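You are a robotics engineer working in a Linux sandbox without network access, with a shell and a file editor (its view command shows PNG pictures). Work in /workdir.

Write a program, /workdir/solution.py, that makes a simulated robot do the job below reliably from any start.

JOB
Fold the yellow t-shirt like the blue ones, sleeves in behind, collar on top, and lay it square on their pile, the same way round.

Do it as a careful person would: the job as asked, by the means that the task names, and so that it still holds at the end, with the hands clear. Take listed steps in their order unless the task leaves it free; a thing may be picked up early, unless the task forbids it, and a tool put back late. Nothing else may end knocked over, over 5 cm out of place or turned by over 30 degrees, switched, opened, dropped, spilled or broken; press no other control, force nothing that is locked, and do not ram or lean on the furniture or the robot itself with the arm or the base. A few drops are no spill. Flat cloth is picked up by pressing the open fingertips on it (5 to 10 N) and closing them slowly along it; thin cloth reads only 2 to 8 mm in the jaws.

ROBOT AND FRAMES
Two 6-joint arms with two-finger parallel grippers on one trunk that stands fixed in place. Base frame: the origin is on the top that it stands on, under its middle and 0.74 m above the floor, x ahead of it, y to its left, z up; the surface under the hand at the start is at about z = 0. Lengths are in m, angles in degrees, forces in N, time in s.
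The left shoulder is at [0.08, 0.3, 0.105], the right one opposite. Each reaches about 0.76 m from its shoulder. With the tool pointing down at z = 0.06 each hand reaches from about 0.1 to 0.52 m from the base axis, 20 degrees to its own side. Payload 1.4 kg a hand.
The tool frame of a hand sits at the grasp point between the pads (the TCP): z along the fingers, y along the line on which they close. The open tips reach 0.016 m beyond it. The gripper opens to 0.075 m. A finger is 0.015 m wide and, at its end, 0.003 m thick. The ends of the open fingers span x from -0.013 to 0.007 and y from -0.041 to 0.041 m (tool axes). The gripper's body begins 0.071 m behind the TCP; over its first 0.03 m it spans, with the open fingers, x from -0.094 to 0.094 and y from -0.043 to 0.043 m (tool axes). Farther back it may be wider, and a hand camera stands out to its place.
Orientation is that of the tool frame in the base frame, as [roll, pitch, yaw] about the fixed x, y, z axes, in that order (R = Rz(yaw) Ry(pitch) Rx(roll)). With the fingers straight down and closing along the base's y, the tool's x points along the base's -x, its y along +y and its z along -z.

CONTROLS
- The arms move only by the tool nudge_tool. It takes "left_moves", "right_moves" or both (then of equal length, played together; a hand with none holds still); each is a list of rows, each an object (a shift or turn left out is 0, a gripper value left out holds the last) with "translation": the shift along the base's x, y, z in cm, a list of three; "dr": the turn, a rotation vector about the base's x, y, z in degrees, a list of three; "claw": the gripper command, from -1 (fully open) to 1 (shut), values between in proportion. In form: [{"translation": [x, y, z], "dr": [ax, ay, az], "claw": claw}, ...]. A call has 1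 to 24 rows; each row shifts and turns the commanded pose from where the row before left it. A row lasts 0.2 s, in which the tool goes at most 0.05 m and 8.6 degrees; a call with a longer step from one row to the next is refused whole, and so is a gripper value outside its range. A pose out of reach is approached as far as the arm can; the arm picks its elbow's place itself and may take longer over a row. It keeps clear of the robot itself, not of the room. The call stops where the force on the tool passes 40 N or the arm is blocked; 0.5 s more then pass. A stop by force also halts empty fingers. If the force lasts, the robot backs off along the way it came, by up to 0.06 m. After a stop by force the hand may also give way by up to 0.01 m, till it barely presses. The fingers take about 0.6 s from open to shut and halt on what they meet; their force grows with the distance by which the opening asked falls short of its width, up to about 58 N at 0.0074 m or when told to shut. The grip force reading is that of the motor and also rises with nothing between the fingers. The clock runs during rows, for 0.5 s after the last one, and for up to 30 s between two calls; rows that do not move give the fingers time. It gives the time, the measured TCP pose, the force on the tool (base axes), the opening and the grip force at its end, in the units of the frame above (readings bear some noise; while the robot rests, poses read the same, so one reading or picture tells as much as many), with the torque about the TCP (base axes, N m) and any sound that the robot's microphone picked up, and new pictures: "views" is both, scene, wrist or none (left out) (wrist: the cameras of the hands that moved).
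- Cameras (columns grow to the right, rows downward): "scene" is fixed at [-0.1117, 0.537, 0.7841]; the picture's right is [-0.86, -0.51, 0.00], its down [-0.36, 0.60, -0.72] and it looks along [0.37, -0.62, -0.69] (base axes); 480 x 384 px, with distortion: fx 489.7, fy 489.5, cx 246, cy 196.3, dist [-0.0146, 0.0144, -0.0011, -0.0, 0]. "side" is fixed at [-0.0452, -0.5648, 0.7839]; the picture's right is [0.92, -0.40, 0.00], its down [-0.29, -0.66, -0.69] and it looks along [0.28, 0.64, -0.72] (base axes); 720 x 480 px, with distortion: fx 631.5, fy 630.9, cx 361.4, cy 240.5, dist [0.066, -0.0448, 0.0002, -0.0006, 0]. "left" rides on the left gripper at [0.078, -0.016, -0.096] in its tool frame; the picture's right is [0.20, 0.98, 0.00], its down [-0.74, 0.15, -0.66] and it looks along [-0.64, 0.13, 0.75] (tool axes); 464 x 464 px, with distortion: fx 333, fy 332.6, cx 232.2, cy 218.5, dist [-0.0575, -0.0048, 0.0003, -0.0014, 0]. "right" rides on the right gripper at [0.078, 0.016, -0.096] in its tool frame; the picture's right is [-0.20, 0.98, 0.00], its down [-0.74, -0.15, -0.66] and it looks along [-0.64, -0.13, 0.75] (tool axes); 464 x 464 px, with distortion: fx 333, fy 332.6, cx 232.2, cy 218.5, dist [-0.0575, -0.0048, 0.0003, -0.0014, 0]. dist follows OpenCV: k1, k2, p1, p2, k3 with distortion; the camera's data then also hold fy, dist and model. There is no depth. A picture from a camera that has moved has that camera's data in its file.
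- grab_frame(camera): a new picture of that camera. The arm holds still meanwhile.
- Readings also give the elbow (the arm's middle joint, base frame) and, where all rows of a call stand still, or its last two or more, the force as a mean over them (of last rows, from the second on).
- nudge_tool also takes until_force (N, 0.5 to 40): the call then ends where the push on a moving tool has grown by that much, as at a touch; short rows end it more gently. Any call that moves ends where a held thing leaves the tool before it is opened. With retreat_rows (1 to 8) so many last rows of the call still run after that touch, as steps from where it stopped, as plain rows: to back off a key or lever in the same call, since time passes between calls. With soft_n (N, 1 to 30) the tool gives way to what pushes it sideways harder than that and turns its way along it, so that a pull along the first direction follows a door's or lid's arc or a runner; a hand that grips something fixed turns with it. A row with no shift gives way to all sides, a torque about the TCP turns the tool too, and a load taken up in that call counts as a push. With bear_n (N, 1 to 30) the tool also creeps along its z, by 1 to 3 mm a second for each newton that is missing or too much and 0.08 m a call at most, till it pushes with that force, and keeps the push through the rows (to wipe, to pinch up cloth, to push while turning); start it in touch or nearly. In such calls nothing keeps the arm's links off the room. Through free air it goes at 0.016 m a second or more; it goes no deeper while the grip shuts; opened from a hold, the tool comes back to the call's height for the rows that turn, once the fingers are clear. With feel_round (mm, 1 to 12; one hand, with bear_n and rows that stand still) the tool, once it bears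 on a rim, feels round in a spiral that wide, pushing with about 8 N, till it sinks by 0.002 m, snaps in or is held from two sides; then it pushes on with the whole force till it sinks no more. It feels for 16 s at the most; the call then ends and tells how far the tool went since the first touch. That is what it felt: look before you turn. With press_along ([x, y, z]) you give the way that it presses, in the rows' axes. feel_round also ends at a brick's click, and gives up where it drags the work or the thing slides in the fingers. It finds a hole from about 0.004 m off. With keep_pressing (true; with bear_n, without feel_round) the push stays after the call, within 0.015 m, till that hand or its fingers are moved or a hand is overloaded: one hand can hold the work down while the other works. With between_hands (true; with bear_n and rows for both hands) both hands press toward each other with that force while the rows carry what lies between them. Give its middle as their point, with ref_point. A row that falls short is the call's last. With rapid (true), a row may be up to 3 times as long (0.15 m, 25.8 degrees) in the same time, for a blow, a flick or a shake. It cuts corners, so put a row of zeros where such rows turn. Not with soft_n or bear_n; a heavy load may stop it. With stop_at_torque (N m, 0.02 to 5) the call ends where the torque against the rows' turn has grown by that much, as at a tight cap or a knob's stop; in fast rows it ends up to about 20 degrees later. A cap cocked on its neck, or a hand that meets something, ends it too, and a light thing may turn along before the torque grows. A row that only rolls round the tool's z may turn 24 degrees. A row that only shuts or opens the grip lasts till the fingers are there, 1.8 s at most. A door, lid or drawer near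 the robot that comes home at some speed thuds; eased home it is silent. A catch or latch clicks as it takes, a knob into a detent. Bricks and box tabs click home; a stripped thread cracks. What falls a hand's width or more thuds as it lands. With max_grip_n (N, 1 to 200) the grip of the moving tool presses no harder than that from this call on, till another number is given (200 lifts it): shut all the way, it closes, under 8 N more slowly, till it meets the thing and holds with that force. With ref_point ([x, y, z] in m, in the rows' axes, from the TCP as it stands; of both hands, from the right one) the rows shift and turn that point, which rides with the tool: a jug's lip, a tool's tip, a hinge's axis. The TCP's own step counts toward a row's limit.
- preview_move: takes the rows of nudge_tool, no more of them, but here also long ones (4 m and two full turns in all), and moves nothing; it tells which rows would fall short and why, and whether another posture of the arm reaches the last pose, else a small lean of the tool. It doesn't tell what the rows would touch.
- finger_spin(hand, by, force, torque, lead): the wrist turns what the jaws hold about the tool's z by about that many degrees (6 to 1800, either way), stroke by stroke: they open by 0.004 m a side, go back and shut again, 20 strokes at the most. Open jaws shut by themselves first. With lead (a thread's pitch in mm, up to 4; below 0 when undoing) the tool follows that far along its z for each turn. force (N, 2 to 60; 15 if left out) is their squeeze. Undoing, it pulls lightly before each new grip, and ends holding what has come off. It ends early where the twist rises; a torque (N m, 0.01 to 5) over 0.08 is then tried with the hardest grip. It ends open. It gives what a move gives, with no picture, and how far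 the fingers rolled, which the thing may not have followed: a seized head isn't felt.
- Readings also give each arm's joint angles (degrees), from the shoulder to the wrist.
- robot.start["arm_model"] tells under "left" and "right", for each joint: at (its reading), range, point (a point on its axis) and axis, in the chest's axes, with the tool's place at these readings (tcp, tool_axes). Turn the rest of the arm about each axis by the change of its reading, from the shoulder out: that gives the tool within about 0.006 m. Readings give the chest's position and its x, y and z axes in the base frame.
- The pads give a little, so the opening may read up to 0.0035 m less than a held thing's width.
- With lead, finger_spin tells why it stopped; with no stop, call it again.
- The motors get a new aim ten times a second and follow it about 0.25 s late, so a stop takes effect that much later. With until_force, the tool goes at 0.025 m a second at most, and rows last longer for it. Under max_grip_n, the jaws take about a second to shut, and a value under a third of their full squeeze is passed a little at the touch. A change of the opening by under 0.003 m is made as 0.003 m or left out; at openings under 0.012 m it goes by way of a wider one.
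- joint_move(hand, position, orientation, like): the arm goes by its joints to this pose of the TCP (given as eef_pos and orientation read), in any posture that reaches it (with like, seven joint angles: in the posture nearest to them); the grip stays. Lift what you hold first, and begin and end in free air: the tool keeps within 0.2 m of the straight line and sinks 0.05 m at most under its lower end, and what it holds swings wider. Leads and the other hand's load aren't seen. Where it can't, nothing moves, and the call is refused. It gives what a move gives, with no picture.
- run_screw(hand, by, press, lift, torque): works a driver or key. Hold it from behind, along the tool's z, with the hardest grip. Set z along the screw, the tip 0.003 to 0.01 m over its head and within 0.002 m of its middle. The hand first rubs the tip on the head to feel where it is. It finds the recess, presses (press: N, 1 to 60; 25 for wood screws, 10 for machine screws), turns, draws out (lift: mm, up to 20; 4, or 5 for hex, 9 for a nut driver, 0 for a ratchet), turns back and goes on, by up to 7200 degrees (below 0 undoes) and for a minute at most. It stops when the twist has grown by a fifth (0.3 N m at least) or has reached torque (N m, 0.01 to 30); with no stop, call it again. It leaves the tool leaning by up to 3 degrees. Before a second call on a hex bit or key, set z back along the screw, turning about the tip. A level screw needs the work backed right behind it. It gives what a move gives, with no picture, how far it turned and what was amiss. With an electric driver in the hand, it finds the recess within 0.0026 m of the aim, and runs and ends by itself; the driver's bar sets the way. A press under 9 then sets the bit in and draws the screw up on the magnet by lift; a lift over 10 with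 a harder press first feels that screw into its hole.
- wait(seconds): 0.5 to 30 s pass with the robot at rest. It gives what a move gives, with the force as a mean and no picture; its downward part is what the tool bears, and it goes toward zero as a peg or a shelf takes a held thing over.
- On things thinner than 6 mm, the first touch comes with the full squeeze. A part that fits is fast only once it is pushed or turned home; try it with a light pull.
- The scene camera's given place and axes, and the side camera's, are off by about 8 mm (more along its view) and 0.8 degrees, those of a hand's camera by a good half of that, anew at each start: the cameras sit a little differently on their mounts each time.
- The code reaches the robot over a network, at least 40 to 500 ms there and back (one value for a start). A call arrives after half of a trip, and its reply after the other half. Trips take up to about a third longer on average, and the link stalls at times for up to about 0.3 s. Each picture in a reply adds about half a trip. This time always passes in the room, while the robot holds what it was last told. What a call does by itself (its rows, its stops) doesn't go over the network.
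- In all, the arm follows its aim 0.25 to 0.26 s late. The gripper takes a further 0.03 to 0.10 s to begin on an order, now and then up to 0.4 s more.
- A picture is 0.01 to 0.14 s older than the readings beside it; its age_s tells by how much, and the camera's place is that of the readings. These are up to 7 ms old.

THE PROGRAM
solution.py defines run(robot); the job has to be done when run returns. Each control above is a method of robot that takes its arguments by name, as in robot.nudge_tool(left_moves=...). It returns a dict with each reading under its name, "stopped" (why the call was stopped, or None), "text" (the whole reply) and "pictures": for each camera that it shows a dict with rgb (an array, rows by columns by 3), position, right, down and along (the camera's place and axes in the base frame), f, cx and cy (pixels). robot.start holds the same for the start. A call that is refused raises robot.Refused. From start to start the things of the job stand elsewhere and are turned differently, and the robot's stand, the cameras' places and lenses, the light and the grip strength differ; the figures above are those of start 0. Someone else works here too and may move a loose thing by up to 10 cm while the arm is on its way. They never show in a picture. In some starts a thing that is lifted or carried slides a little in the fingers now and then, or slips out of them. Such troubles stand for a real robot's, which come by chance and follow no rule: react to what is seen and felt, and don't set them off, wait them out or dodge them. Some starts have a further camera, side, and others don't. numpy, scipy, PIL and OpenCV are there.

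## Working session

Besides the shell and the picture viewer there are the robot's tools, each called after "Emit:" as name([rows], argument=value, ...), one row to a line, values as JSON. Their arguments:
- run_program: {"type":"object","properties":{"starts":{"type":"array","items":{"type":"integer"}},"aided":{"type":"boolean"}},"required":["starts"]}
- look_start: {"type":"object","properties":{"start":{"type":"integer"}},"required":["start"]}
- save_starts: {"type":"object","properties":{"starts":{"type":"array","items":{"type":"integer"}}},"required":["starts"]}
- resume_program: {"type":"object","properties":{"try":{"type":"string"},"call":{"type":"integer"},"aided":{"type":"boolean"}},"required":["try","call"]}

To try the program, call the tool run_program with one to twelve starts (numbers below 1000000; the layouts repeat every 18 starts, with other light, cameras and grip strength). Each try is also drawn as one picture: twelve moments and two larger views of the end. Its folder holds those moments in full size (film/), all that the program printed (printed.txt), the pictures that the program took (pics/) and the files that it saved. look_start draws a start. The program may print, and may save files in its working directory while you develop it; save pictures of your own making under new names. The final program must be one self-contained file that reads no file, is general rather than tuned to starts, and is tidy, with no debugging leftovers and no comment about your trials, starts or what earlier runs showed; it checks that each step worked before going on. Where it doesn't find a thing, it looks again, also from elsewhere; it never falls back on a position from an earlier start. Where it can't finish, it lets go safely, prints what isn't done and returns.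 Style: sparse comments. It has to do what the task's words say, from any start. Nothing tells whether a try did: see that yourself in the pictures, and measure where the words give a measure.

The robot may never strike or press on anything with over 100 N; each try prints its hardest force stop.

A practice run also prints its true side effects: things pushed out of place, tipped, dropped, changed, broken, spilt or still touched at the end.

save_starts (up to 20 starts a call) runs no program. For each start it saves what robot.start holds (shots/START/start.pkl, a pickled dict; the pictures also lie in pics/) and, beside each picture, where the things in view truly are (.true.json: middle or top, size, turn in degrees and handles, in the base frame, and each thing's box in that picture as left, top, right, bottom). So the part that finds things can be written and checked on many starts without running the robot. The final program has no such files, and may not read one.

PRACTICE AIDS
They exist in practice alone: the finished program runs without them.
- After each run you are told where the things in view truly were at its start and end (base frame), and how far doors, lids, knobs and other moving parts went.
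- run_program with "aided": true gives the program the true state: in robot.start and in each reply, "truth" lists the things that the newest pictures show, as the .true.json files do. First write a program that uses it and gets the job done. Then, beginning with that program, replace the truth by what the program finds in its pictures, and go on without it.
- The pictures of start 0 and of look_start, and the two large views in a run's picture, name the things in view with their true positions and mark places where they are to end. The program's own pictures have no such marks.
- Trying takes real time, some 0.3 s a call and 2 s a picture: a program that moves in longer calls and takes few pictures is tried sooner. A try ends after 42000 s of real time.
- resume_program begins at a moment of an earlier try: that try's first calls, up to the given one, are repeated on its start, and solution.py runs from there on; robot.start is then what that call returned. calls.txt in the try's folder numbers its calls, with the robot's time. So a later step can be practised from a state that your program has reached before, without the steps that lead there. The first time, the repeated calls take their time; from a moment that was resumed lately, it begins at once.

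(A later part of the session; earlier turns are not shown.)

```bash
cd /workdir; cat src/g_job.py
```

```text
# The job: spread the t-shirt face down, fold in both sides, fold it in half and lay it on the pile.

MOST_MOVES = 90


class Untidy(Exception):
    """The cloth doesn't lie as the next step needs it, so it has to be spread anew."""


def assignments(grasps, *later):
    """The ways to share the grasps among the hands, the easiest first."""
    stations = [([g.held for g in grasps], [g.inward for g in grasps]), *later]
    costs = {hands: sum(holding_cost(hands, *s) for s in stations)
             + sum(dist(g.held, foot(h)[:2]) for h, g in zip(hands, grasps)) for hands in choices(len(grasps))}
    return [{h: grasps[hands.index(h)] for h in HANDS if h in hands}
            for hands in sorted(costs, key=costs.get) if costs[hands] < min(costs.values()) + 20]


def expected_pair(frame, apart, deeper=0.):
    return [Grasp(frame((x, deeper)), frame.v) for x in (-apart / 2, apart / 2)]


def side_by_side(pair, costs):
    """The ways to share a pair of grasps among the hands, the easier first."""
    return [dict(zip(HANDS, pair[::s])) for cost, s in sorted(zip(costs, (1, -1))) if cost < 250]


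class Job:
    def __init__(self, robot):
        self.rig = Rig(robot)
        self.room = self.shape = self.grasps = self.kept = None
        self.place = np.array([.3, 0])
        self.anchors, self.released, self.shunned = [], [], []
        self.moves = self.misses = self.drapes = self.lays = self.repeats = 0
        self.lead = .6

    def observe(self, radius=.28, height=None):
        rig = self.rig
        views = rig.look(dist(GRID, self.place) < radius)
        for _ in range(6):
            shape = Shape(rig, views, height)
            if shape.area < .01:
                region = rig.table
            elif len(views) == 2:
                region = shape.depth > -.04
            elif shape.hidden.sum() > 25 and len(views) < 8:
                region = morph(shape.hidden, cv2.MORPH_DILATE, .025)
            else:
                break
            views += rig.look(region, views)
        else:
            raise Unfinished('the yellow t-shirt was not found')
        if self.follow_pile(views):
            shape = Shape(rig, views, height)
        self.shape, self.place = shape, shape.middle
        shape.deeper = .006 * min(self.misses, 2)
        shape.shun(self.shunned)
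        note(self, views, shape)

    def follow_pile(self, views):
        """Measures the pile anew if enough of it shows, and looks again if it seems to have been moved."""
        rig = self.rig
        for again in (True, False):
            seen = Pile(views, rig.table, rig.pile)
            astray = (seen.mask & (abs(rig.pile.outside(GRID) - .085) < .05)).sum() * CELL ** 2 > .001
            log('PILE score %.2f' % seen.score, 'astray' * bool(astray), 'moved', rig.pile.frame.own(seen.middle), 'turn %.0f' % np.degrees(wrap(angle(seen.way) - angle(rig.pile.way))))
            if seen.score < .22 and not astray:
                return False
            if not again or seen.apart(rig.pile) < .02:
                break
            views = views + rig.look(np.minimum(seen.outside(GRID), rig.pile.outside(GRID)) < .04, views)
        rig.pile = seen
        if seen.apart(self.room.pile) > .02:
            self.room = Room(rig)
        return True

    def feasible(self, options, release):
        """The hands, path and postures of the first option that the arms can reach."""
        for grasps, path in options:
            Q = self.rig.plan(grasps, path, release)
            if Q is not None:
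                return grasps, path, Q
        return None

    def perform(self, plan, release=SWEEP, pace=.025, turn_back=False):
        """Carries out the plan, if there is one."""
        if plan is None:
            return False
        if self.moves >= MOST_MOVES:
            raise Unfinished('the t-shirt could not be folded neatly and stacked')
        self.grasps, path, Q = plan
        self.moves += 1
        self.kept = self.rig.handle(tuple(self.grasps), Q, release, pace, turn_back)
        if self.kept is None:
            self.misses += 1
            self.shunned += [g.edge for g in self.grasps.values()] * (self.misses > 1)
        else:
            self.misses, self.shunned = 0, []
            self.released = [path[-1][h][0][:2] for h in self.kept]
        return True

    def act(self, options, release=SWEEP, **manner):
        return self.perform(self.feasible(options, release), release, **manner)

    def leeway(self):
        """A factor on all tolerances, which grows as the moves run out."""
        return 1 + hinge(self.moves / MOST_MOVES - .5)

    def shuns(self, grasps):
        return sum(dist(g.edge, p) < .03 for g in grasps for p in self.shunned)

    # Spreading.

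    def laying_path(self, grasps, span, length, frame):
        """Lifts the cloth till it hangs free, then draws it down onto the table."""
        held = [g.held for g in grasps.values()]
        middle, half = np.mean(held, 0), (held[0] - held[-1]) / 2
        turn, jaws, twists = laying_turns(grasps, frame)
        start = frame((0, length + .02))
        top, low = length + .03 + .6 * self.rig.ground(start, .06), .05 + self.rig.ground(middle)
        stops = [(middle + (start - middle) * t ** 1.5, low + (top - low) * min(1, 1.25 * t), t)
                 for t in np.linspace(0, 1, 6)[1:]]
        stops += [(start + (frame((0, .045)) - start) * (t + self.lead * t * (1 - t)), top + (.035 - top) * t, 1)
                  for t in np.linspace(0, 1, 6)[1:]]
        slant, path = -span / 2 * (frame.u @ frame.v) * at(frame.v, 1), []
        for m, z, t in stops:
            arm = at(heading(angle(half) + turn * t) * (dist(half, 0) * (1 - t) + span / 2 * t)) + t * min(z / .15, 1) * slant
            path.append({h: (at(m, z) + SIDE[h] * arm, rotated(g.inward, twists[h] * t)) for h, g in grasps.items()})
        return path + [{h: (at(frame((SIDE[h] * (span / 2 - .005 * (span > 0)), 0)), .01), jaws[h]) for h in grasps}]

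    def lay(self, grasps, span, length, frame):
        """Lays the cloth down in this frame, if the arms can reach."""
        if not self.act([(grasps, self.laying_path(grasps, span, length, frame))], pace=.04):
            return False
        if self.kept:
            self.place = frame((0, length / 2))
        if self.kept is not None:
            self.drapes = self.drapes + 1 if len(grasps) == len(self.kept) == 1 else 0
        return True

    def lay_out(self, grasps, span, length):
        """Lays the cloth where both hands can get at its corners."""
        frames = lay_frames()
        cost = self.room.floor(frames, lattice(max(.17, .85 * span), .01, length))
        cost += 1.5 * dist(frames((0, length / 2)), (.27, 0))
        pairs = [[(s * (span / 2 + .02), 0), (s * .115, .275)] for s in (1, -1)] if span else [[(0, 0), (0, length)]]
        for pair in pairs:
            cost += easiest(([frames(p) for p in pair], [None] * 2))
            cost += sum(self.room.crowding(frames(p), .08) for p in pair) / 4 / len(pairs)
        log('LAY', 'span %.3f cost %.1f' % (span, cost.min()))
        return any(self.lay(hands, span, length, frames[i]) for hands in assignments(grasps)
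                   for i in best_frames(frames, cost + laying_cost(frames, hands, span, length), 25))

    def pinching_cost(self, found):
        grasps = [g for g, _, _ in found]
        return easiest(([g.held for g in grasps], [g.inward for g in grasps])) + 10 * self.shuns(grasps) + sum(
            doubt + 30 * self.rig.hazard(g.edge, g.inward) ** 2
            + (2 + 3 * self.lays) * any(dist(g.edge, p) < .06 for p in self.released) for g, _, doubt in found)

    def hang_by_side(self, lie, insistence):
        """Hangs the t-shirt from one side's hem corner and cuff, and lays it down, face down if it can."""
        sites, plans, slant = self.room.sites, [], heading(np.radians((17, 17, 14.5, 19.5)[self.lays % 4]))
        for s in (1, -1):
            found = [lie.grasp((name, s)) for name in ('hem', 'cuff')]
            again = all(found) and all(any(dist(g.edge, p) < .06 for p in self.released) for g, _, _ in found)
            if not all(found) or again and self.repeats > 1:
                continue
            (first, hem, _), (second, cuff, _) = found
            span, base = dist(hem, cuff) + .025, self.room.costs - self.room.costs.min() + self.pinching_cost(found)
            for (awkward, grasps), flip in product(zip((0, 12), assignments([first, second])), (1, -1)):
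                shirts = Frame(sites.origin, flip * sites.u, sites.v)
                line = unit(cuff - hem) * (1 if grasps['left'] is second else -1)
                frames = Frame(shirts((hem + cuff) / 2), shirts.direction(line), shirts.direction(slant * (-s, 1)))
                cost = base + awkward + laying_cost(frames, grasps, span, .41) + insistence * (flip * lie.face() > 0)
                plans += [(cost[i], grasps, span, frames[i], [(p, shirts[i](p)) for p in (hem, cuff)], again, sites[i], flip)
                          for i in best_frames(frames, cost, 60)]
        for cost, grasps, span, frame, anchors, again, site, flip in sorted(plans, key=lambda plan: plan[0])[:12]:
            log('SIDE LAY cost %.1f span %.3f face' % (cost, span), lie.face(), 'then', flip * lie.face(), *[a[0] for a in anchors], 'site', site(CENTRE), np.degrees(angle(site.v)).round(), 'slant %.1f lead %.1f again %d' % (np.degrees(angle(slant)), self.lead, again))
            if cost < 140 and self.lay(grasps, span, .41, frame):
                self.anchors, self.repeats = anchors * (self.kept == HANDS), again * (self.repeats + 1)
                return True
        self.repeats = 0
        return False

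    def hang_by_pair(self, lie):
        """Hangs the t-shirt from two known points, such that one side's hem corner and cuff come to lie free."""
        options = []
        for found in combinations([g for g in map(lie.grasp, POINTS) if g], 2):
            (first, a, _), (second, b, _) = found
            normal = across(unit(b - a))
            free = max(min(exposure(POINTS[name, s][0], normal, (a - CENTRE) @ normal) for name in ('hem', 'cuff'))
                       for s in (1, -1))
            cost = self.pinching_cost(found) + 12 * all(
                any(dist(g.edge, p) < .05 for p in self.released) for g in (first, second))
            if dist(a, b) > .22 and free > .012 and cost < 25:
                length = abs((OUTLINE - a) @ normal).max()
                options.append((cost - 100 * min(free, .05), [first, second], min(dist(a, b) + .015, .43), length))
        log('PAIR', len(options))
        return any(self.lay_out(*option[1:]) for option in sorted(options, key=lambda o: o[0])[:2])

    def hang_by_tips(self):
        """The end that hangs lowest is a corner, and what hangs lowest from a corner is the one opposite."""
        shape, released = self.shape, self.released
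        cost = .3 * shape.bluntness + .004 * np.minimum(*(reach_cost(h, shape.rim) for h in HANDS))
        if len(released) == 1:
            ends = [shape.grasp(cost + s * dist(shape.rim, released[0])) for s in (1, -1)]
            length = dist(ends[0].edge, ends[1].edge)
            log('TIPS', 'length %.3f' % length)
            if length > (.35 if self.drapes > 1 else .395) and self.pinching_cost([(g, 0, 0) for g in ends]) < 30:
                if self.lay_out(ends, min(length - .003, .43), .27):
                    return True
            if self.drapes < 3:
                cost = cost - dist(shape.rim, released[0])
            else:
                released, self.drapes = [g.edge for g in ends], 0
        if len(released) == 2:
            aside = abs((shape.rim - released[0]) @ across(unit(released[1] - released[0])))
            cost = cost - aside + sum(hinge(.12 - dist(shape.rim, p)) for p in released)
        cost = cost + 10 * (self.rig.hazard(shape.rim, shape.inward) >= 1)
        for _ in range(6):
            grasp = shape.grasp(cost)
            if cost.min() < 5 and self.lay_out([grasp], 0, .44):
                return True
            cost = cost + (dist(shape.rim, grasp.edge) < .05)
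        return False

    def hang_by_middle(self):
        """Picks the cloth up with both fingers on it, which leaves what lies under it in place."""
        rig, points = self.rig, self.shape.points
        cost = .003 * np.minimum(*(reach_cost(h, points) for h in HANDS)) - lookup(self.shape.depth, points)
        p = points[(cost + hinge(.04 - abs(rig.pile.outside(points)))).argmin()]
        level = rig.ground(p) - .006 * (1 + min(self.misses, 2))
        log('MIDDLE')
        return any(self.lay_out([Grasp(p - .009 * d, d, level, 0)], 0, .4) for d in (across(unit(p)), unit(p)))

    def spread(self):
        """Works on till the t-shirt lies flat and face down where it can be folded."""
        self.lays = 0
        while True:
            lie, self.anchors = Lie(self.shape, self.anchors), []
            log('LIE area %.3f error %.1f flap %.2f wrinkles %.0f rough %.2f size' % (self.shape.area, 1000 * lie.error, lie.flap, 1000 * self.shape.wrinkles, lie.roughness()), lie.size, 'at', lie.frame(CENTRE), np.degrees(angle(lie.frame.v)).round(), 'print', self.shape.print is not None, 'face', lie.face())
            flat = lie.roughness() < self.leeway() + .05 * hinge(self.lays - 1)
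            if lie.face() < 0 and lie.unfolded and flat and self.can_finish(lie):
                return lie
            known = lie.known and self.lays < 6
            if known and self.hang_by_side(lie, 80 if lie.roughness() < 1.3 else 20 + 15 * self.lays):
                self.lays += self.kept is not None
            elif known and self.hang_by_pair(lie):
                self.lays += self.lays > 0
            elif self.hang_by_tips() or self.hang_by_middle():
                self.lays = min(self.lays, 2)
            else:
                raise Unfinished('the yellow t-shirt is out of reach')
            self.observe()

    # Folding.

    def folding_path(self, grasps, on, normal, height, arch):
        """Takes the grasped points over a line to their mirror images."""
        path = []
        for t in np.linspace(0, 1, 7)[1:]:
            path.append({})
            for h, g in grasps.items():
                d, goal = (g.held - on) @ normal, mirrored(g.inward, 0, normal)
                jaws = rotated(g.inward, t * wrap(angle(goal) - angle(g.inward), np.pi)) if t < 1 else goal
                z = self.rig.ground(g.held) * (1 - t) + height + arch * d * np.sin(np.pi * t)
                path[-1][h] = at(g.held - t * (2 * d + g.slack) * normal, z), jaws
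        return path

    def side_tips(self, shirt, size, s, first=True):
        """Pinches at the hem corner and cuff of one side, as far as they lie beyond the line of its fold."""
        tips = []
        for name, out in (('hem', (s * .85, -.53)), ('cuff', (s * .96, .27))):
            own, inward = POINTS[name, s]
            g = self.shape.grasp_tip(shirt(own * size), shirt.direction(out), .055, -.6 * s * shirt.u)
            g.slack = first * .6 * np.clip(s * (own + BITE * inward - shirt.own(g.held))[0], 0, .03)
            tips += [g] * bool(s * shirt.own(g.edge)[0] > FOLD + (.02 if first else .03))
        return tips

    def side_options(self, shirt, s, tips, height):
        on, normal = shirt((s * FOLD, 0)), s * shirt.u
        ends = [mirrored(g.held, on, normal) for g in tips], [mirrored(g.inward, 0, normal) for g in tips]
        return ((hands, self.folding_path(hands, on, normal, height, .9)) for hands in assignments(tips, ends))

    def towing_options(self, how, pair):
        pulls = np.linspace(0, abs(how.shift), 5)[1:]
        for grasps in side_by_side(pair(how.towed, PAIR), self.room.towing_costs(how)):
            yield grasps, [{h: (at(g.pinched - d * g.inward, z), g.inward) for h, g in grasps.items()}
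                           for d, z in zip(pulls, (.022, .022, .022, .012))]

    def doubling_options(self, how, pair):
        for grasps in side_by_side(pair(how.collar, PAIR, .006), self.room.doubling_costs(how)):
            yield grasps, self.folding_path(grasps, how.collar((0, how.line)), -how.collar.v, .022, .7)

    def halving_plan(self, strip, length, pair):
        """The easiest way to fold the strip in half such that the pile can be reached afterwards, and its first move."""
        ways = [Halving(strip, length, shift) for shift in Halving.SHIFTS]
        for how in sorted(ways, key=self.room.halving_cost)[:6]:
            log('HALVING %.2f cost %.0f' % (how.shift, self.room.halving_cost(how)))
            plan = (self.feasible(self.carrying_options(expected_pair(how.packet, PAIR), how.packet, PACKET[1]), WITHDRAW)
                    and self.feasible(self.doubling_options(how, expected_pair if how.shift else pair), VARIANT['half']))
            if plan and how.shift:
                plan = self.feasible(self.towing_options(how, pair), VARIANT['half'])
            if plan:
                return how, plan
        return None, None

    def can_finish(self, lie):
        """Whether the t-shirt could be folded where it lies and then be brought to the pile."""
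        shirt = lie.frame
        log('FOLDING COST', self.room.folding_cost(shirt), self.room.costs.min())
        if self.room.folding_cost(shirt) > self.room.costs.min() + 60 + 15 * self.lays:
            return False
        sides = {s: self.side_tips(shirt, lie.size, s) for s in (1, -1)}
        if all(len(tips) == 2 and self.feasible(self.side_options(shirt, s, tips, .015), SWEEP) for s, tips in sides.items()):
            if all(self.halving_plan(shirt, STRIP, expected_pair)):
                return True
        self.room.avoid(shirt)
        return False

    def follow(self, shirt, kept):
        """The t-shirt's frame, shifted so that a part of its rim that wasn't handled lies on the rim again."""
        frames, moved = nearby(shirt(CENTRE), shirt.v, .04, .15)
        misfit = np.mean([np.log1p((lookup(self.shape.depth, frames(p - CENTRE)) / .006) ** 2) for p in kept], 0)
        best = (misfit + 4 * moved).argmin()
        log('FOLLOW', shirt.own(frames.origin[best]) - CENTRE, 'turn %.2f misfit %.2f' % (frames.v[best] @ shirt.u, misfit[best]))
        if misfit[best] > 1.2:
            raise Untidy('the t-shirt has shifted')
        return upright(frames[best](-CENTRE), frames.v[best])

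    def fold_side(self, shirt, size, s, height):
        for tries in range(5):
            tips = self.side_tips(shirt, size, s, not tries)
            if not tips:
                return shirt
            rim = shirt.own(self.shape.rim[::5])
            log('FOLD SIDE', s, [shirt.own(g.edge) for g in tips])
            if tries == 4 or not self.act(self.side_options(shirt, s, tips, height)):
                break
            self.observe(.26, .008)
            shirt = self.follow(shirt, rim[s * rim[:, 0] < .05])
        raise Untidy('a side is not folded in')

    def fold_in_half(self, way):
        for _ in range(6):
            box = Box(self.shape, way)
            log('BOX', box.size, 'filled %.2f jut %.3f crooked %.3f wrinkles %.0f' % (box.filled, box.jut, box.crooked, 1000 * self.shape.wrinkles), 'rough %.2f' % box.unevenness())
            if box.unevenness() > STRICT * self.leeway():
                break
            how, plan = self.halving_plan(box.frame, box.size[1], self.shape.grasp_pair)
            if not self.perform(plan, VARIANT['half'], turn_back=True):
                break
            log('TOW' if how.shift else 'HALF')
            if self.kept:
                self.place = box.middle + how.shift * box.way if how.shift else how.packet((0, PACKET[1] / 2))
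            self.observe(.18, .014)
            packet = Box(self.shape, -box.way)
            if packet.size[1] < .3:
                return packet
        raise Untidy('the t-shirt is not folded in half')

    def fold(self, lie):
        shirt = lie.frame
        first = min((1, -1), key=lambda s: min((dist(shirt((s * .15, .15)), p) for p in self.released), default=0))
        shirt = self.fold_side(shirt, lie.size, first, .011)
        shirt = self.fold_side(shirt, lie.size, -first, .018)
        return self.fold_in_half(shirt.v)

    # Stacking.

    def carrying_path(self, grasps, packet, length):
        """Peels the folded edge up till the cloth hangs free, then draws it down onto the pile."""
        pile, top, hang = self.rig.pile, Pile.HEIGHT, length - BITE
        target = upright(pile.frame((0, .002 - length / 2)), pile.way)
        held = np.array([g.pinched for g in grasps.values()])
        ends = np.array([target(packet.own(p)) for p in held])
        turn, middle, end = swing(held[0] - held[1], ends[0] - ends[1]), held.mean(0), ends.mean(0)
        lifted, start, high = middle + .8 * hang * packet.v, end + (hang + .06) * pile.way, top + hang + .035
        stops = [(middle + (lifted - middle) * t ** 1.3, .02 + (high - .02) * t, 0) for t in (.25, .5, .75, 1)]
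        stops += [(lifted + (start - lifted) * t, high, t) for t in (.2, .4, .6, .8, .96, 1, 1)]
        stops += [(start + (end + .05 * pile.way - start) * t, high + (top + .045 - high) * t, 1) for t in (.33, .67, 1)]
        path = [{h: (at(m + rotated(p - middle, turn * t), z), rotated(packet.v, turn * t)) for h, p in zip(grasps, held)}
                for m, z, t in stops]
        return path + [{h: (at(p, top + .018), pile.way) for h, p in zip(grasps, ends)}]

    def carrying_options(self, pair, packet, length):
        for grasps in side_by_side(pair, self.room.carrying_costs(packet)):
            yield grasps, self.carrying_path(grasps, packet, length)

    def carry(self, box):
        """Takes the folded cloth to the pile, if it is neat."""
        rig = self.rig
        for _ in range(5):
            report(self, box)
            if max(box.roughness(PACKET - (.008, 0)), box.off_centre() / .022) > 1.3 * STRICT * self.leeway():
                break
            region = rig.pile.outside(GRID) < .05
            views = rig.look(region)
            self.follow_pile(views + rig.look(region, views))
            pairs = [self.shape.grasp_pair(box.frame, apart) for apart in (np.clip(box.size[0] - .034, PAIR, .15), PAIR - .006)]
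            log('CARRY')
            if not self.act((option for pair in pairs for option in self.carrying_options(pair, box.frame, box.size[1])),
                            WITHDRAW, turn_back=True):
                break
            if self.kept == HANDS:
                return
            self.observe(.16, .014)
            box = Box(self.shape, box.way)
        raise Untidy('the folded t-shirt was not brought to the pile')

    def inspect(self):
        """Checks that the cloth lies neatly and square on the pile."""
        self.place = self.rig.pile.middle
        self.observe(.15, Pile.HEIGHT + .014)
        pile = self.rig.pile
        box = Box(self.shape, pile.way)
        turn = abs(wrap(angle(box.way) - angle(pile.way)))
        edges = abs(pile.frame.own(box.middle)) + abs(box.size * (1 + .5 * turn) - PACKET) / 2
        report(self, box, 'mis %.2f' % max(edges.max() / .022, turn / .17))
        if max(edges.max() / .022, turn / .17, box.roughness(PACKET), box.off_centre() / .025) > self.leeway():
            raise Untidy('the folded t-shirt does not lie neatly on the pile')

    def work(self):
        shape = Shape(self.rig, self.rig.survey())
        self.room, self.place = Room(self.rig), shape.middle if shape.area else self.place
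        self.observe(.2)
        while True:
            try:
                self.carry(self.fold(self.spread()))
                return self.inspect()
            except Untidy as why:
                log('UNTIDY', why)
                self.moves += 1
                if self.moves > MOST_MOVES - 10:
                    raise Unfinished(why)
                self.released, self.drapes = [], 0
                self.observe(.22)
```

```bash
cd /workdir; cat src/a_kin.py src/b_plan.py
```

```text
"""Spreads the yellow t-shirt, folds it and lays it on the pile of blue ones."""
from functools import lru_cache
from itertools import combinations, product

import cv2
import numpy as np
from scipy import ndimage
from scipy.optimize import least_squares, minimize
from scipy.spatial.transform import Rotation as Rot

HANDS = ('left', 'right')
SIDE = {'left': 1, 'right': -1}
UP = np.array([0, 0, 1.])


class Unfinished(Exception):
    pass


def unit(v):
    v = np.asarray(v, float)
    return v / (np.linalg.norm(v, axis=-1, keepdims=True) + 1e-12)


def dist(a, b):
    return np.linalg.norm(np.asarray(a) - b, axis=-1)


def dot(a, b):
    return (a * b).sum(-1)


def heading(a):
    return np.stack([np.cos(a), np.sin(a)], -1)


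def angle(v):
    return np.arctan2(v[..., 1], v[..., 0])


def across(v):
    return np.stack([-v[..., 1], v[..., 0]], -1)


def rotated(p, a):
    c, s = np.cos(a), np.sin(a)
    return np.stack([c * p[..., 0] - s * p[..., 1], s * p[..., 0] + c * p[..., 1]], -1)


def wrap(a, period=2 * np.pi):
    return (a + period / 2) % period - period / 2


def at(p, z=0.):
    p = np.asarray(p, float)
    return np.stack(np.broadcast_arrays(p[..., 0], p[..., 1], z), -1)


# Arm geometry. Joint angles are in degrees, without the fixed third reading.

LOW = np.array([-148, -88, 24, -88, 2, -118.])
HIGH = np.array([173, 118, 175, 88, 178, 118.])
UPPER_ARM, FOREARM, CRANK, WRIST = .264, .245, .06, .074
HAND = np.array([.044, 0, .1663])
TIP = np.array([-.003, 0, .016])
HAND_BALLS = np.array(
    [(x, s * y, z, r) for x, y, z, r in ((-.006, .028, .001, .012), (-.005, .037, -.031, .013), (-.005, .049, -.062, .013),
                                         (-.043, .034, -.062, .016), (-.08, .049, -.061, .014)) for s in (1, -1)]
    + [(-.078, 0, -.072, .024), (-.01, 0, -.07, .018), (-.043, 0, -.105, .029), (-.043, 0, -.145, .032),
       (.005, -.003, -.117, .012), (.045, -.01, -.115, .012), (.084, -.019, -.11, .014)])
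ARM = len(HAND_BALLS)
RADII = np.r_[HAND_BALLS[:, 3], .029, .037, .053, .046, .046, .06, .046, .046, .046, .053, .055, .051]
ROOMY = RADII + np.r_[np.zeros(ARM - 1), .003, .011, np.zeros(11)]
BASE = np.array([.05, .122, .064])
POLE = np.array([(-.004, 0, .027, .063), (-.005, 0, .082, .042)]
                + [(-.022 * i, 0, .1 + .05 * i, min(.024 + .004 * i, .039)) for i in range(1, 10)])


def foot(h):
    return np.array([.06, .3 * SIDE[h], .105])


def forward(h, q):
    """TCP position, tool axes, and the shoulder, elbow, two wrist centres and wrist bracket."""
    s = SIDE[h]
    q = np.radians(q)[..., None]
    out = at(heading(-s * q[..., 0, 0]))
    left = np.cross(UP, out)

    def link(a):
        return np.sin(a) * out + np.cos(a) * UP

    shoulder = foot(h) + .02 * out
    elbow = shoulder + UPPER_ARM * link(q[..., 1, :])
    a = q[..., 1, :] + q[..., 2, :]
    wrist = elbow + FOREARM * link(a) + CRANK * link(a - np.pi / 2)
    a = a + q[..., 3, :]
    palm = wrist + WRIST * link(a)
    b, c = s * (q[..., 4, :] - np.pi / 2), -s * q[..., 5, :]
    z, x = np.cos(b) * link(a) + np.sin(b) * left, link(a + np.pi / 2)
    x = np.cos(c) * x + np.sin(c) * np.cross(z, x)
    R = np.stack([x, np.cross(z, x), z], -1)
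    bracket = palm + .02 * link(a) + .078 * link(a - np.pi / 2)
    return palm + R @ HAND, R, np.stack([shoulder, elbow, wrist, palm, bracket], -2)


def inverse(h, p, R):
    """Joint angles for a TCP pose; out of reach, the elbow comes out straight."""
    s, z = SIDE[h], R[..., 2]
    w = p - R @ HAND - foot(h)
    out = at(heading(angle(w)))
    b = np.arcsin(np.clip(dot(z, np.cross(UP, out)), -1, 1))
    a = (np.arctan2(dot(z, out), z[..., 2]) + 1.2) % (2 * np.pi) - 1.2
    r, t = dot(w, out) - .02 - WRIST * np.sin(a), w[..., 2] - WRIST * np.cos(a)
    fore = np.hypot(FOREARM, CRANK)
    k = np.arccos(np.clip((r * r + t * t - UPPER_ARM ** 2 - fore ** 2) / (2 * UPPER_ARM * fore), -1, 1))
    q1 = np.arctan2(r, t) - np.arctan2(fore * np.sin(k), UPPER_ARM + fore * np.cos(k))
    q2 = k + np.arctan2(CRANK, FOREARM)
    x = np.cos(a)[..., None] * out - np.sin(a)[..., None] * UP
    c = np.arctan2(dot(R[..., 0], np.cross(z, x)), dot(R[..., 0], x))
    return np.degrees(np.stack([-s * angle(w), q1, q2, a - q1 - q2, s * b + np.pi / 2, -s * c], -1))


def slack(q):
    return np.minimum(q - LOW, HIGH - q)


def balls(h, p, R, joints):
    """Middles of the balls that stand for a hand and its arm."""
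    shoulder, elbow, wrist, palm, bracket = np.moveaxis(joints, -2, 0)
    arm = [bracket, palm, wrist] + [wrist + (elbow - wrist) * t for t in (.25, .5, .75)]
    arm += [elbow + (shoulder - elbow) * t for t in (0, .28, .56, .82, 1)] + [shoulder - .06 * UP]
    hand = p[..., None, :] + (HAND_BALLS[:, :3] * (1, SIDE[h], 1)) @ np.swapaxes(R, -1, -2)
    return np.concatenate([hand, np.stack(arm, -2)], -2)


def body(h, q):
    return balls(h, *forward(h, q))


def gaps(a, radii_a, b, radii_b):
    """For each ball of the first set, its gap to the second set."""
    squares = dot(a, a)[..., :, None] + dot(b, b)[..., None, :] - 2 * a @ np.swapaxes(b, -1, -2)
    return (np.sqrt(abs(squares)) - radii_b).min(-1) - radii_a


def gaps_between(a, b):
    return gaps(a, ROOMY, b, ROOMY)


def gaps_to_arm(a, b):
    return gaps(a[..., ARM:, :], ROOMY[ARM:], b, ROOMY)


def gap_to_bases(p):
    d = np.stack([abs(p[..., 0] - .06), abs(abs(p[..., 1]) - .3), p[..., 2]], -1) - BASE
    return dist(np.maximum(d, 0), 0) + np.minimum(d.max(-1), 0)


def gaps_to_body(a):
    hand, radii = a[..., :ARM + 1, :], RADII[:ARM + 1]
    return np.concatenate([gaps(a[..., :ARM + 6, :], RADII[:ARM + 6], POLE[:, :3], POLE[:, 3]),
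                           gaps(hand, radii, a[..., ARM + 7:, :], RADII[ARM + 7:]), gap_to_bases(hand) - radii], -1)


# Motion planning. A move is a list of key poses for both hands, solved together in joint space.

PARKED = np.array([-25, -35, 100, 60, 90, 0.])
MARGIN = .011
# Weights on the fingertips' place, on the jaws' being level, on their direction and on the fingers' lean; then a pinch's mark.
LOOSE, RELEASE, PINCH = range(3)
APART = np.array([(200, 2, 2, 1, 0), (1e3, 15, 4, 2, 0), (1e3, 50, 4, 2, 1)])
SIDE_BY_SIDE = np.array([(300, 2, 3, 2, 0), (1e3, 1, 4, 3, 0), (1e3, 50, 3, 3, 1)])
PAIR = .126


def key(tip=None, jaws=None, weights=APART[LOOSE], lean=-UP, floor=-1., give=1e3):
    """Fingertip place, closing direction and finger direction wanted of a hand, with their weights."""
    weights = weights * (tip is not None) * (1, 1, jaws is not None, 1, 1)
    return np.r_[UP if tip is None else tip, (1, 0) if jaws is None else unit(jaws), unit(lean), weights, floor, 1 / give]


def idle():
    return key(floor=.14, give=25)


def hinge(x):
    return np.maximum(x, 0)


def leaning(R):
    return np.arccos(np.clip(-R[..., 2, 2], -1, 1))


def aimed(p, R, k):
    """The fingertips' place; a twisted pinch catches the cloth to one side of it."""
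    y, jaws = R[..., :2, 1], k[..., 3:5]
    return p + R @ TIP + at(.014 * (k[..., 12] * dot(y, jaws) * dot(y, across(jaws)))[..., None] * across(jaws))


def aim_errors(q, R, k):
    y = R[..., 1]
    turned = np.stack([k[..., 9] * y[..., 2], k[..., 10] * dot(y[..., :2], across(k[..., 3:5])),
                       k[..., 12] * 30 * hinge(leaning(R) - .42), hinge(50 - q[..., 2]) / 10], -1)
    return np.concatenate([turned, k[..., 11:12] * (R[..., 2] - k[..., 5:8]), hinge(8 - slack(q))], -1)


def arm_errors(h, q, k, ground):
    p, R, joints = forward(h, q)
    tip, bulk, radii = aimed(p, R, k), balls(h, p, R, joints)[..., 4:ARM + 3, :], RADII[4:ARM + 3]
    low = ground(bulk[..., :2], radii + .01) + radii + .016 - bulk[..., 2]
    errors = [k[..., 8:9] * (tip - k[..., :3]), aim_errors(q, R, k), 200 * hinge(k[..., 13:14] - tip[..., 2:]),
              (q - PARKED) * k[..., 14:], 300 * hinge(low),
              300 * hinge(.04 - dot(joints[..., 3, :] - foot(h), unit(joints[..., 0, :] - foot(h))))[..., None]]
    return np.concatenate(errors, -1)


def own_gaps(rig, Q):
    """The robot's gaps to itself: the lesser of the true ones and of those that it reckons from its readings."""
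    a, b = map(body, HANDS, np.split(np.array([Q, Q - rig.offsets()]), 2, -1))
    soft = [MARGIN + (gaps_to_arm(*pair) - .028) / 4 for pair in ((a, b), (b, a))]
    return np.concatenate([gaps_to_body(a), gaps_to_body(b), gaps_between(a, b), *soft], -1).min(0)


def clearance(rig, Q):
    return min(own_gaps(rig, Q).min(), slack(np.reshape([Q, Q - rig.offsets()], (-1, 6))).min() / 200)


def refine(rig, Q, keys, ends=(None, None), stride=35, wider=0., stations=(0,)):
    """Levenberg-Marquardt on all key poses at once. Q is keys by 12 joint angles; gaps are also kept at stations between."""
    n = len(Q)
    steps = np.diff(np.eye(n + 2), axis=0)[(ends[0] is None):n + 1 - (ends[1] is None)] / stride
    pads = [np.zeros(12) if e is None else e for e in ends]
    blend = np.vstack([((1 - t) * np.eye(n) + t * np.eye(n, k=1))[:n - (t > 0)] for t in stations])
    keys = {h: np.vstack([k] + [key()] * (len(blend) - n)) for h, k in keys.items()}

    def errors(Q):
        arms = [arm_errors(h, q, keys[h], rig.ground) for h, q in zip(HANDS, np.split(Q, 2, -1))]
        return np.concatenate([*arms, 400 * hinge(rig.margin + wider - own_gaps(rig, Q))], -1)

    def jerks(Q):
        return steps @ np.vstack([pads[0], Q, pads[1]])

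    def total(Q):
        return (errors(blend @ Q) ** 2).sum() + (jerks(Q) ** 2).sum()

    smooth = np.kron(steps[:, 1:-1].T @ steps[:, 1:-1], np.eye(12))
    cost, damping = total(Q), .01
    for _ in range(25):
        e = errors(blend @ Q + np.vstack([np.zeros(12), .02 * np.eye(12)])[:, None])
        J = (e[1:] - e[0]).transpose(1, 0, 2) / .02
        blocks = np.tensordot(blend[:, :, None] * blend[:, None], J @ J.transpose(0, 2, 1), (0, 0))
        H = smooth + blocks.transpose(0, 2, 1, 3).reshape(12 * n, -1)
        slope = (blend.T @ np.einsum('nij,nj->ni', J, e[0]) + steps[:, 1:-1].T @ jerks(Q)).ravel()
        for _ in range(7):
            trial = Q - np.linalg.solve(H + damping * np.eye(12 * n), slope).reshape(n, 12)
            gain = cost - total(trial)
            if gain > 0:
                Q, cost, damping = trial, cost - gain, damping / 4
                break
            damping *= 5
        if gain < .002 * cost and damping < .01 or gain <= 0:
            break
    return Q, cost


def tool_axes(jaws, tilt, lean=0., towards=None):
    """Fingers down and closing along the azimuth `jaws`, tilted about that line, then leant towards a heading."""
    y = at(heading(jaws))
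    z = np.sin(tilt)[..., None] * np.cross(y, UP) - np.cos(tilt)[..., None] * UP
    R = np.stack([np.cross(y, z), np.broadcast_to(y, z.shape), z], -1)
    return R if towards is None else Rot.from_rotvec(lean[:, None] * np.cross(towards, UP)).as_matrix() @ R


def guesses(h, keys, twist):
    """Rough joint paths for one hand, one for each way round of the jaws."""
    keys = [np.r_[k[:3], heading(angle(k[3:5]) + twist), k[5:]] for k in keys]
    turn, tilt, lean = np.radians(list(product(range(-90, 91, 30), range(-50, 81, 10), range(0, 81, 16)))).T
    found = []
    for flip in (0, np.pi):
        path, total = [], 0
        for k in keys:
            if not k[8]:
                path.append(PARKED)
                continue
            out = unit(at(k[:2] - foot(h)[:2]))
            R = tool_axes((angle(k[3:5]) if k[10] else angle(out) + np.pi / 2) + flip + turn, tilt, lean, out)
            q = inverse(h, k[:3] - R @ TIP, R)
            step = abs(q - path[-1]) if path else 35 * turn[:, None]
            cost = (aim_errors(q, R, k) ** 2).sum(-1) + ((step / 35) ** 2 + (hinge(step - 60) / 4) ** 2).sum(-1)
            path.append(q[cost.argmin()])
            total += cost.min()
        found.append((total, np.clip(path, LOW, HIGH)))
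    return [path for total, path in found if total < min(f[0] for f in found) + 60]


def solve(rig, keys, fine=(), close=False):
    """Postures for the keys of one hand or both, and those keys, with one more halfway to each that `fine` lists."""
    n = len(next(iter(keys.values())))
    for ks in keys.values():
        for a, b in zip(ks, ks[1:]):
            b[3:5] *= 1 if a[3:5] @ b[3:5] >= 0 else -1
    stride = 15 if close else 30
    starts = [np.hstack(pair) for twist in (0, .5, -.5) for pair in product(
        *(guesses(h, keys[h], twist) if h in keys else [np.tile(PARKED, (n, 1))] for h in HANDS))]
    keys = {h: np.array(keys.get(h, [idle()] * n)) for h in HANDS}
    found = sorted((refine(rig, Q, keys, stride=stride) for Q in starts), key=lambda f: f[1])[:4]
    if len(fine):
        keys = {h: halved(k, fine) for h, k in keys.items()}
        found = [refine(rig, halved(Q, fine), keys, stride=.7 * stride) for Q, _ in found]
        if tightness(rig, min(found, key=lambda f: f[1])[0]):
            found += [refine(rig, Q, keys, stride=.7 * stride, stations=(0, 1 / 3, 2 / 3)) for Q, _ in found if tightness(rig, Q)]
    Q, cost = min(found, key=lambda f: f[1] + 4e4 * tightness(rig, f[0]))
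    return Q, keys, cost


def tightness(rig, Q):
    return hinge(.004 - clearance(rig, between(Q)))


def halved(rows, fine):
    return np.insert(rows, fine, (rows[fine - 1] + rows[fine]) / 2, 0)


def between(Q):
    return np.linspace(Q, Q[np.r_[1:len(Q), -1]], 6, endpoint=False)


def tips(Q):
    poses = [forward(h, Q[..., 6 * i:6 * i + 6]) for i, h in enumerate(HANDS)]
    return np.stack([p + R @ TIP for p, R, _ in poses], -2)


def transit(rig, start, end):
    """A clear joint path between two postures in free air."""
    n = int(abs(end - start).max() / 14) + 3
    t = np.linspace(0, 1, n + 2)[1:-1, None]
    heights = np.minimum(tips(start)[:, 2], tips(end)[:, 2])
    keys = {h: np.array([key(floor=min(z, .14))] * n) for h, z in zip(HANDS, heights)}
    found = []
    for detours in ((0, 0), (.5, .5), (.8, 0), (0, .8)):
        bulge = np.repeat(detours, 6) * np.sin(np.pi * t)
        Q = (start + (end - start) * t) * (1 - bulge) + np.tile(PARKED, 2) * bulge
        Q, cost = refine(rig, Q, keys, (start, end), 20, .007)
        lack = hinge(min(.007, clearance(rig, np.array([start, end]))) - clearance(rig, between(np.vstack([start, Q, end]))))
        found.append((cost + 4e4 * lack, Q))
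        if lack < .001:
            break
    return np.vstack([min(found, key=lambda f: f[0])[1], end])


def reach_table():
    """How awkward a level pinch is, by distance from the arm's foot and by the jaws' angle to that line."""
    r, jaws, tilt = np.meshgrid(np.arange(0, 1, .01), np.radians(np.arange(0, 181, 10)),
                                np.radians(np.arange(-28, 37, 4)), indexing='ij')
    cost = 99.
    for turn, flip in product((0, -.3, .3, -.6, .6), (0, np.pi)):
        R = tool_axes(jaws + turn + flip, tilt)
        q = inverse('left', at(foot('left')[:2] + r[..., None] * (1, 0)) - R @ TIP, R)
        awkward = (tilt / .65) ** 2 + 4 * turn ** 2 + hinge(8 - slack(q).min(-1)) / 2
        awkward[:26] += (hinge(MARGIN - gaps_to_body(body('left', q[:26])).min(-1)) / .006) ** 2
        cost = np.minimum(cost, awkward.min(-1))
    r = r[..., 0]
    return cost + (hinge(.2 - r) / .06) ** 2 + (hinge(r - .57) / .025) ** 2


REACH = reach_table()


def reach_cost(h, p, jaws=None):
    out = p - foot(h)[:2]
    turn = 90 + 0 * p[..., 0] if jaws is None else np.degrees(angle(jaws) - angle(out)) % 180
    cost = REACH[np.round(dist(out, 0) * 100).astype(int).clip(0, 99), np.round(turn / 10).astype(int)]
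    cramped = hinge(.165 - dist(p, 0)) / .018, hinge(.08 - p[..., 0]) / .025, hinge(.065 - gap_to_bases(at(p))) / .01
    return cost + sum(c ** 2 for c in cramped)


def crossing_cost(left, right):
    """Grows as the arms, reaching for these two places, come in each other's way."""
    def gap(p, a, b):
        return dist(p, a + (b - a) * np.clip(dot(p - a, b - a) / (dot(b - a, b - a) + 1e-9), 0, 1)[..., None])

    a, b = foot('left')[:2], foot('right')[:2]
    cost = 50 * ((angle(left - a) < angle(right - a)) & (angle(right - b) > angle(left - b)))
    for p, arm in ((left, (b, right)), (right, (a, left))):
        apart = gap(p, *arm)
        cost = cost + np.maximum(hinge(np.clip(.75 * dist(left, right), .08, .16) - apart) / .015,
                                 hinge(.126 + .44 * hinge(dist(*arm) - .43) - apart) / .036) ** 2
    return cost


def holding_cost(hands, places, jaws):
    """Cost of holding one or two places with these hands."""
    cost = sum(reach_cost(*part) for part in zip(hands, places, jaws))
    return cost + (crossing_cost(*(places[hands.index(h)] for h in HANDS)) if len(hands) == 2 else 0)


def choices(count):
    return [HANDS, HANDS[::-1]] if count == 2 else [(h,) for h in HANDS]


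def easiest(*stations):
    """Least cost of taking the same hands through stations of (places, jaws)."""
    return np.minimum(*(sum(holding_cost(hands, *s) for s in stations) for hands in choices(len(stations[0][0]))))


def wrist_turn(h, start, jaws, end, turn):
    """Cost of the wrist's roll for turning the jaws by an angle on the way between two places."""
    bearings = [angle(p - foot(h)[:2]) for p in (start, end)]
    first, roll = wrap(angle(jaws) - bearings[0] + np.pi / 2, np.pi), turn - wrap(bearings[1] - bearings[0])
    most = np.min([np.maximum(abs(first + a), abs(first + a + roll)) for a in (-np.pi, 0, np.pi)], 0)
    return (hinge(most - 1.8) / .1) ** 2


PAIR_PLACES = np.stack(np.meshgrid(np.arange(.08, .63, .02), np.arange(-.44, .45, .02), indexing='ij'), -1)


@lru_cache
def pair_table():
    """How awkward two pinches side by side are, by the way that the pair faces and by its middle."""
    twist, tilt, flip = np.radians(list(product(range(-36, 37, 12), (-42, -30, -20, -10, 0, 10, 20, 30, 42), (0, 180)))).T
    ranks, table = np.unique(np.geomspace(1, 3000, 60).astype(int)) - 1, np.full((24, *PAIR_PLACES.shape[:2]), 99.)
    for i in range(10):
        way = heading(np.radians(15 * i))
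        k, R = key(UP, way, SIDE_BY_SIDE[PINCH]), tool_axes(angle(way) + twist + flip, tilt)
        poses = {h: at(s * PAIR / 2 * across(way)) - aimed(0, R, k) for h, s in SIDE.items()}
        a, b = (balls(h, poses[h], R, np.zeros((len(R), 5, 3)))[:, :ARM] for h in HANDS)
        m, n = np.nonzero([gaps(one, RADII[:ARM], b, RADII[:ARM]).min(-1) > MARGIN - .002 for one in a])
        for j, row in enumerate(at(PAIR_PLACES)[:, :, None]):
            costs, bodies, axes = [], [], np.broadcast_to(R, (len(row), *R.shape))
            for h in HANDS:
                q = inverse(h, row + poses[h], R)
                cost, parts = (aim_errors(q, axes, k) ** 2).sum(-1) + hinge(36 - q[..., 2]) ** 2, body(h, q)
                cost[cost < 99] += (hinge(MARGIN - gaps_to_body(parts[cost < 99]).min(-1)) / .002) ** 2
                costs.append(cost)
                bodies.append(parts)
            cost = costs[0][:, m] + costs[1][:, n]
            live = np.nonzero(cost.min(1) < 99)[0][:, None]
            best = np.argsort(cost[live[:, 0]])[:, ranks]
            gap = gaps_between(bodies[0][live, m[best]], bodies[1][live, n[best]]).min(-1)
            table[i, j, live[:, 0]] = (cost[live, best] + (hinge(MARGIN - gap) / .002) ** 2).min(-1).clip(0, 99)
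        table[-i] = table[i, :, ::-1]
    return np.pad(table, ((0, 1), (0, 0), (0, 0)), 'wrap')


def pair_cost(middle, way):
    """Cost of holding side by side, with the left hand on the left as seen along `way`."""
    index = [np.degrees(angle(way)) % 360 / 15, *np.moveaxis((middle - PAIR_PLACES[0, 0]) / .02, -1, 0)]
    index = np.array(np.broadcast_arrays(*index))
    return ndimage.map_coordinates(pair_table(), index.reshape(3, -1), order=1, cval=99).reshape(index.shape[1:])
```

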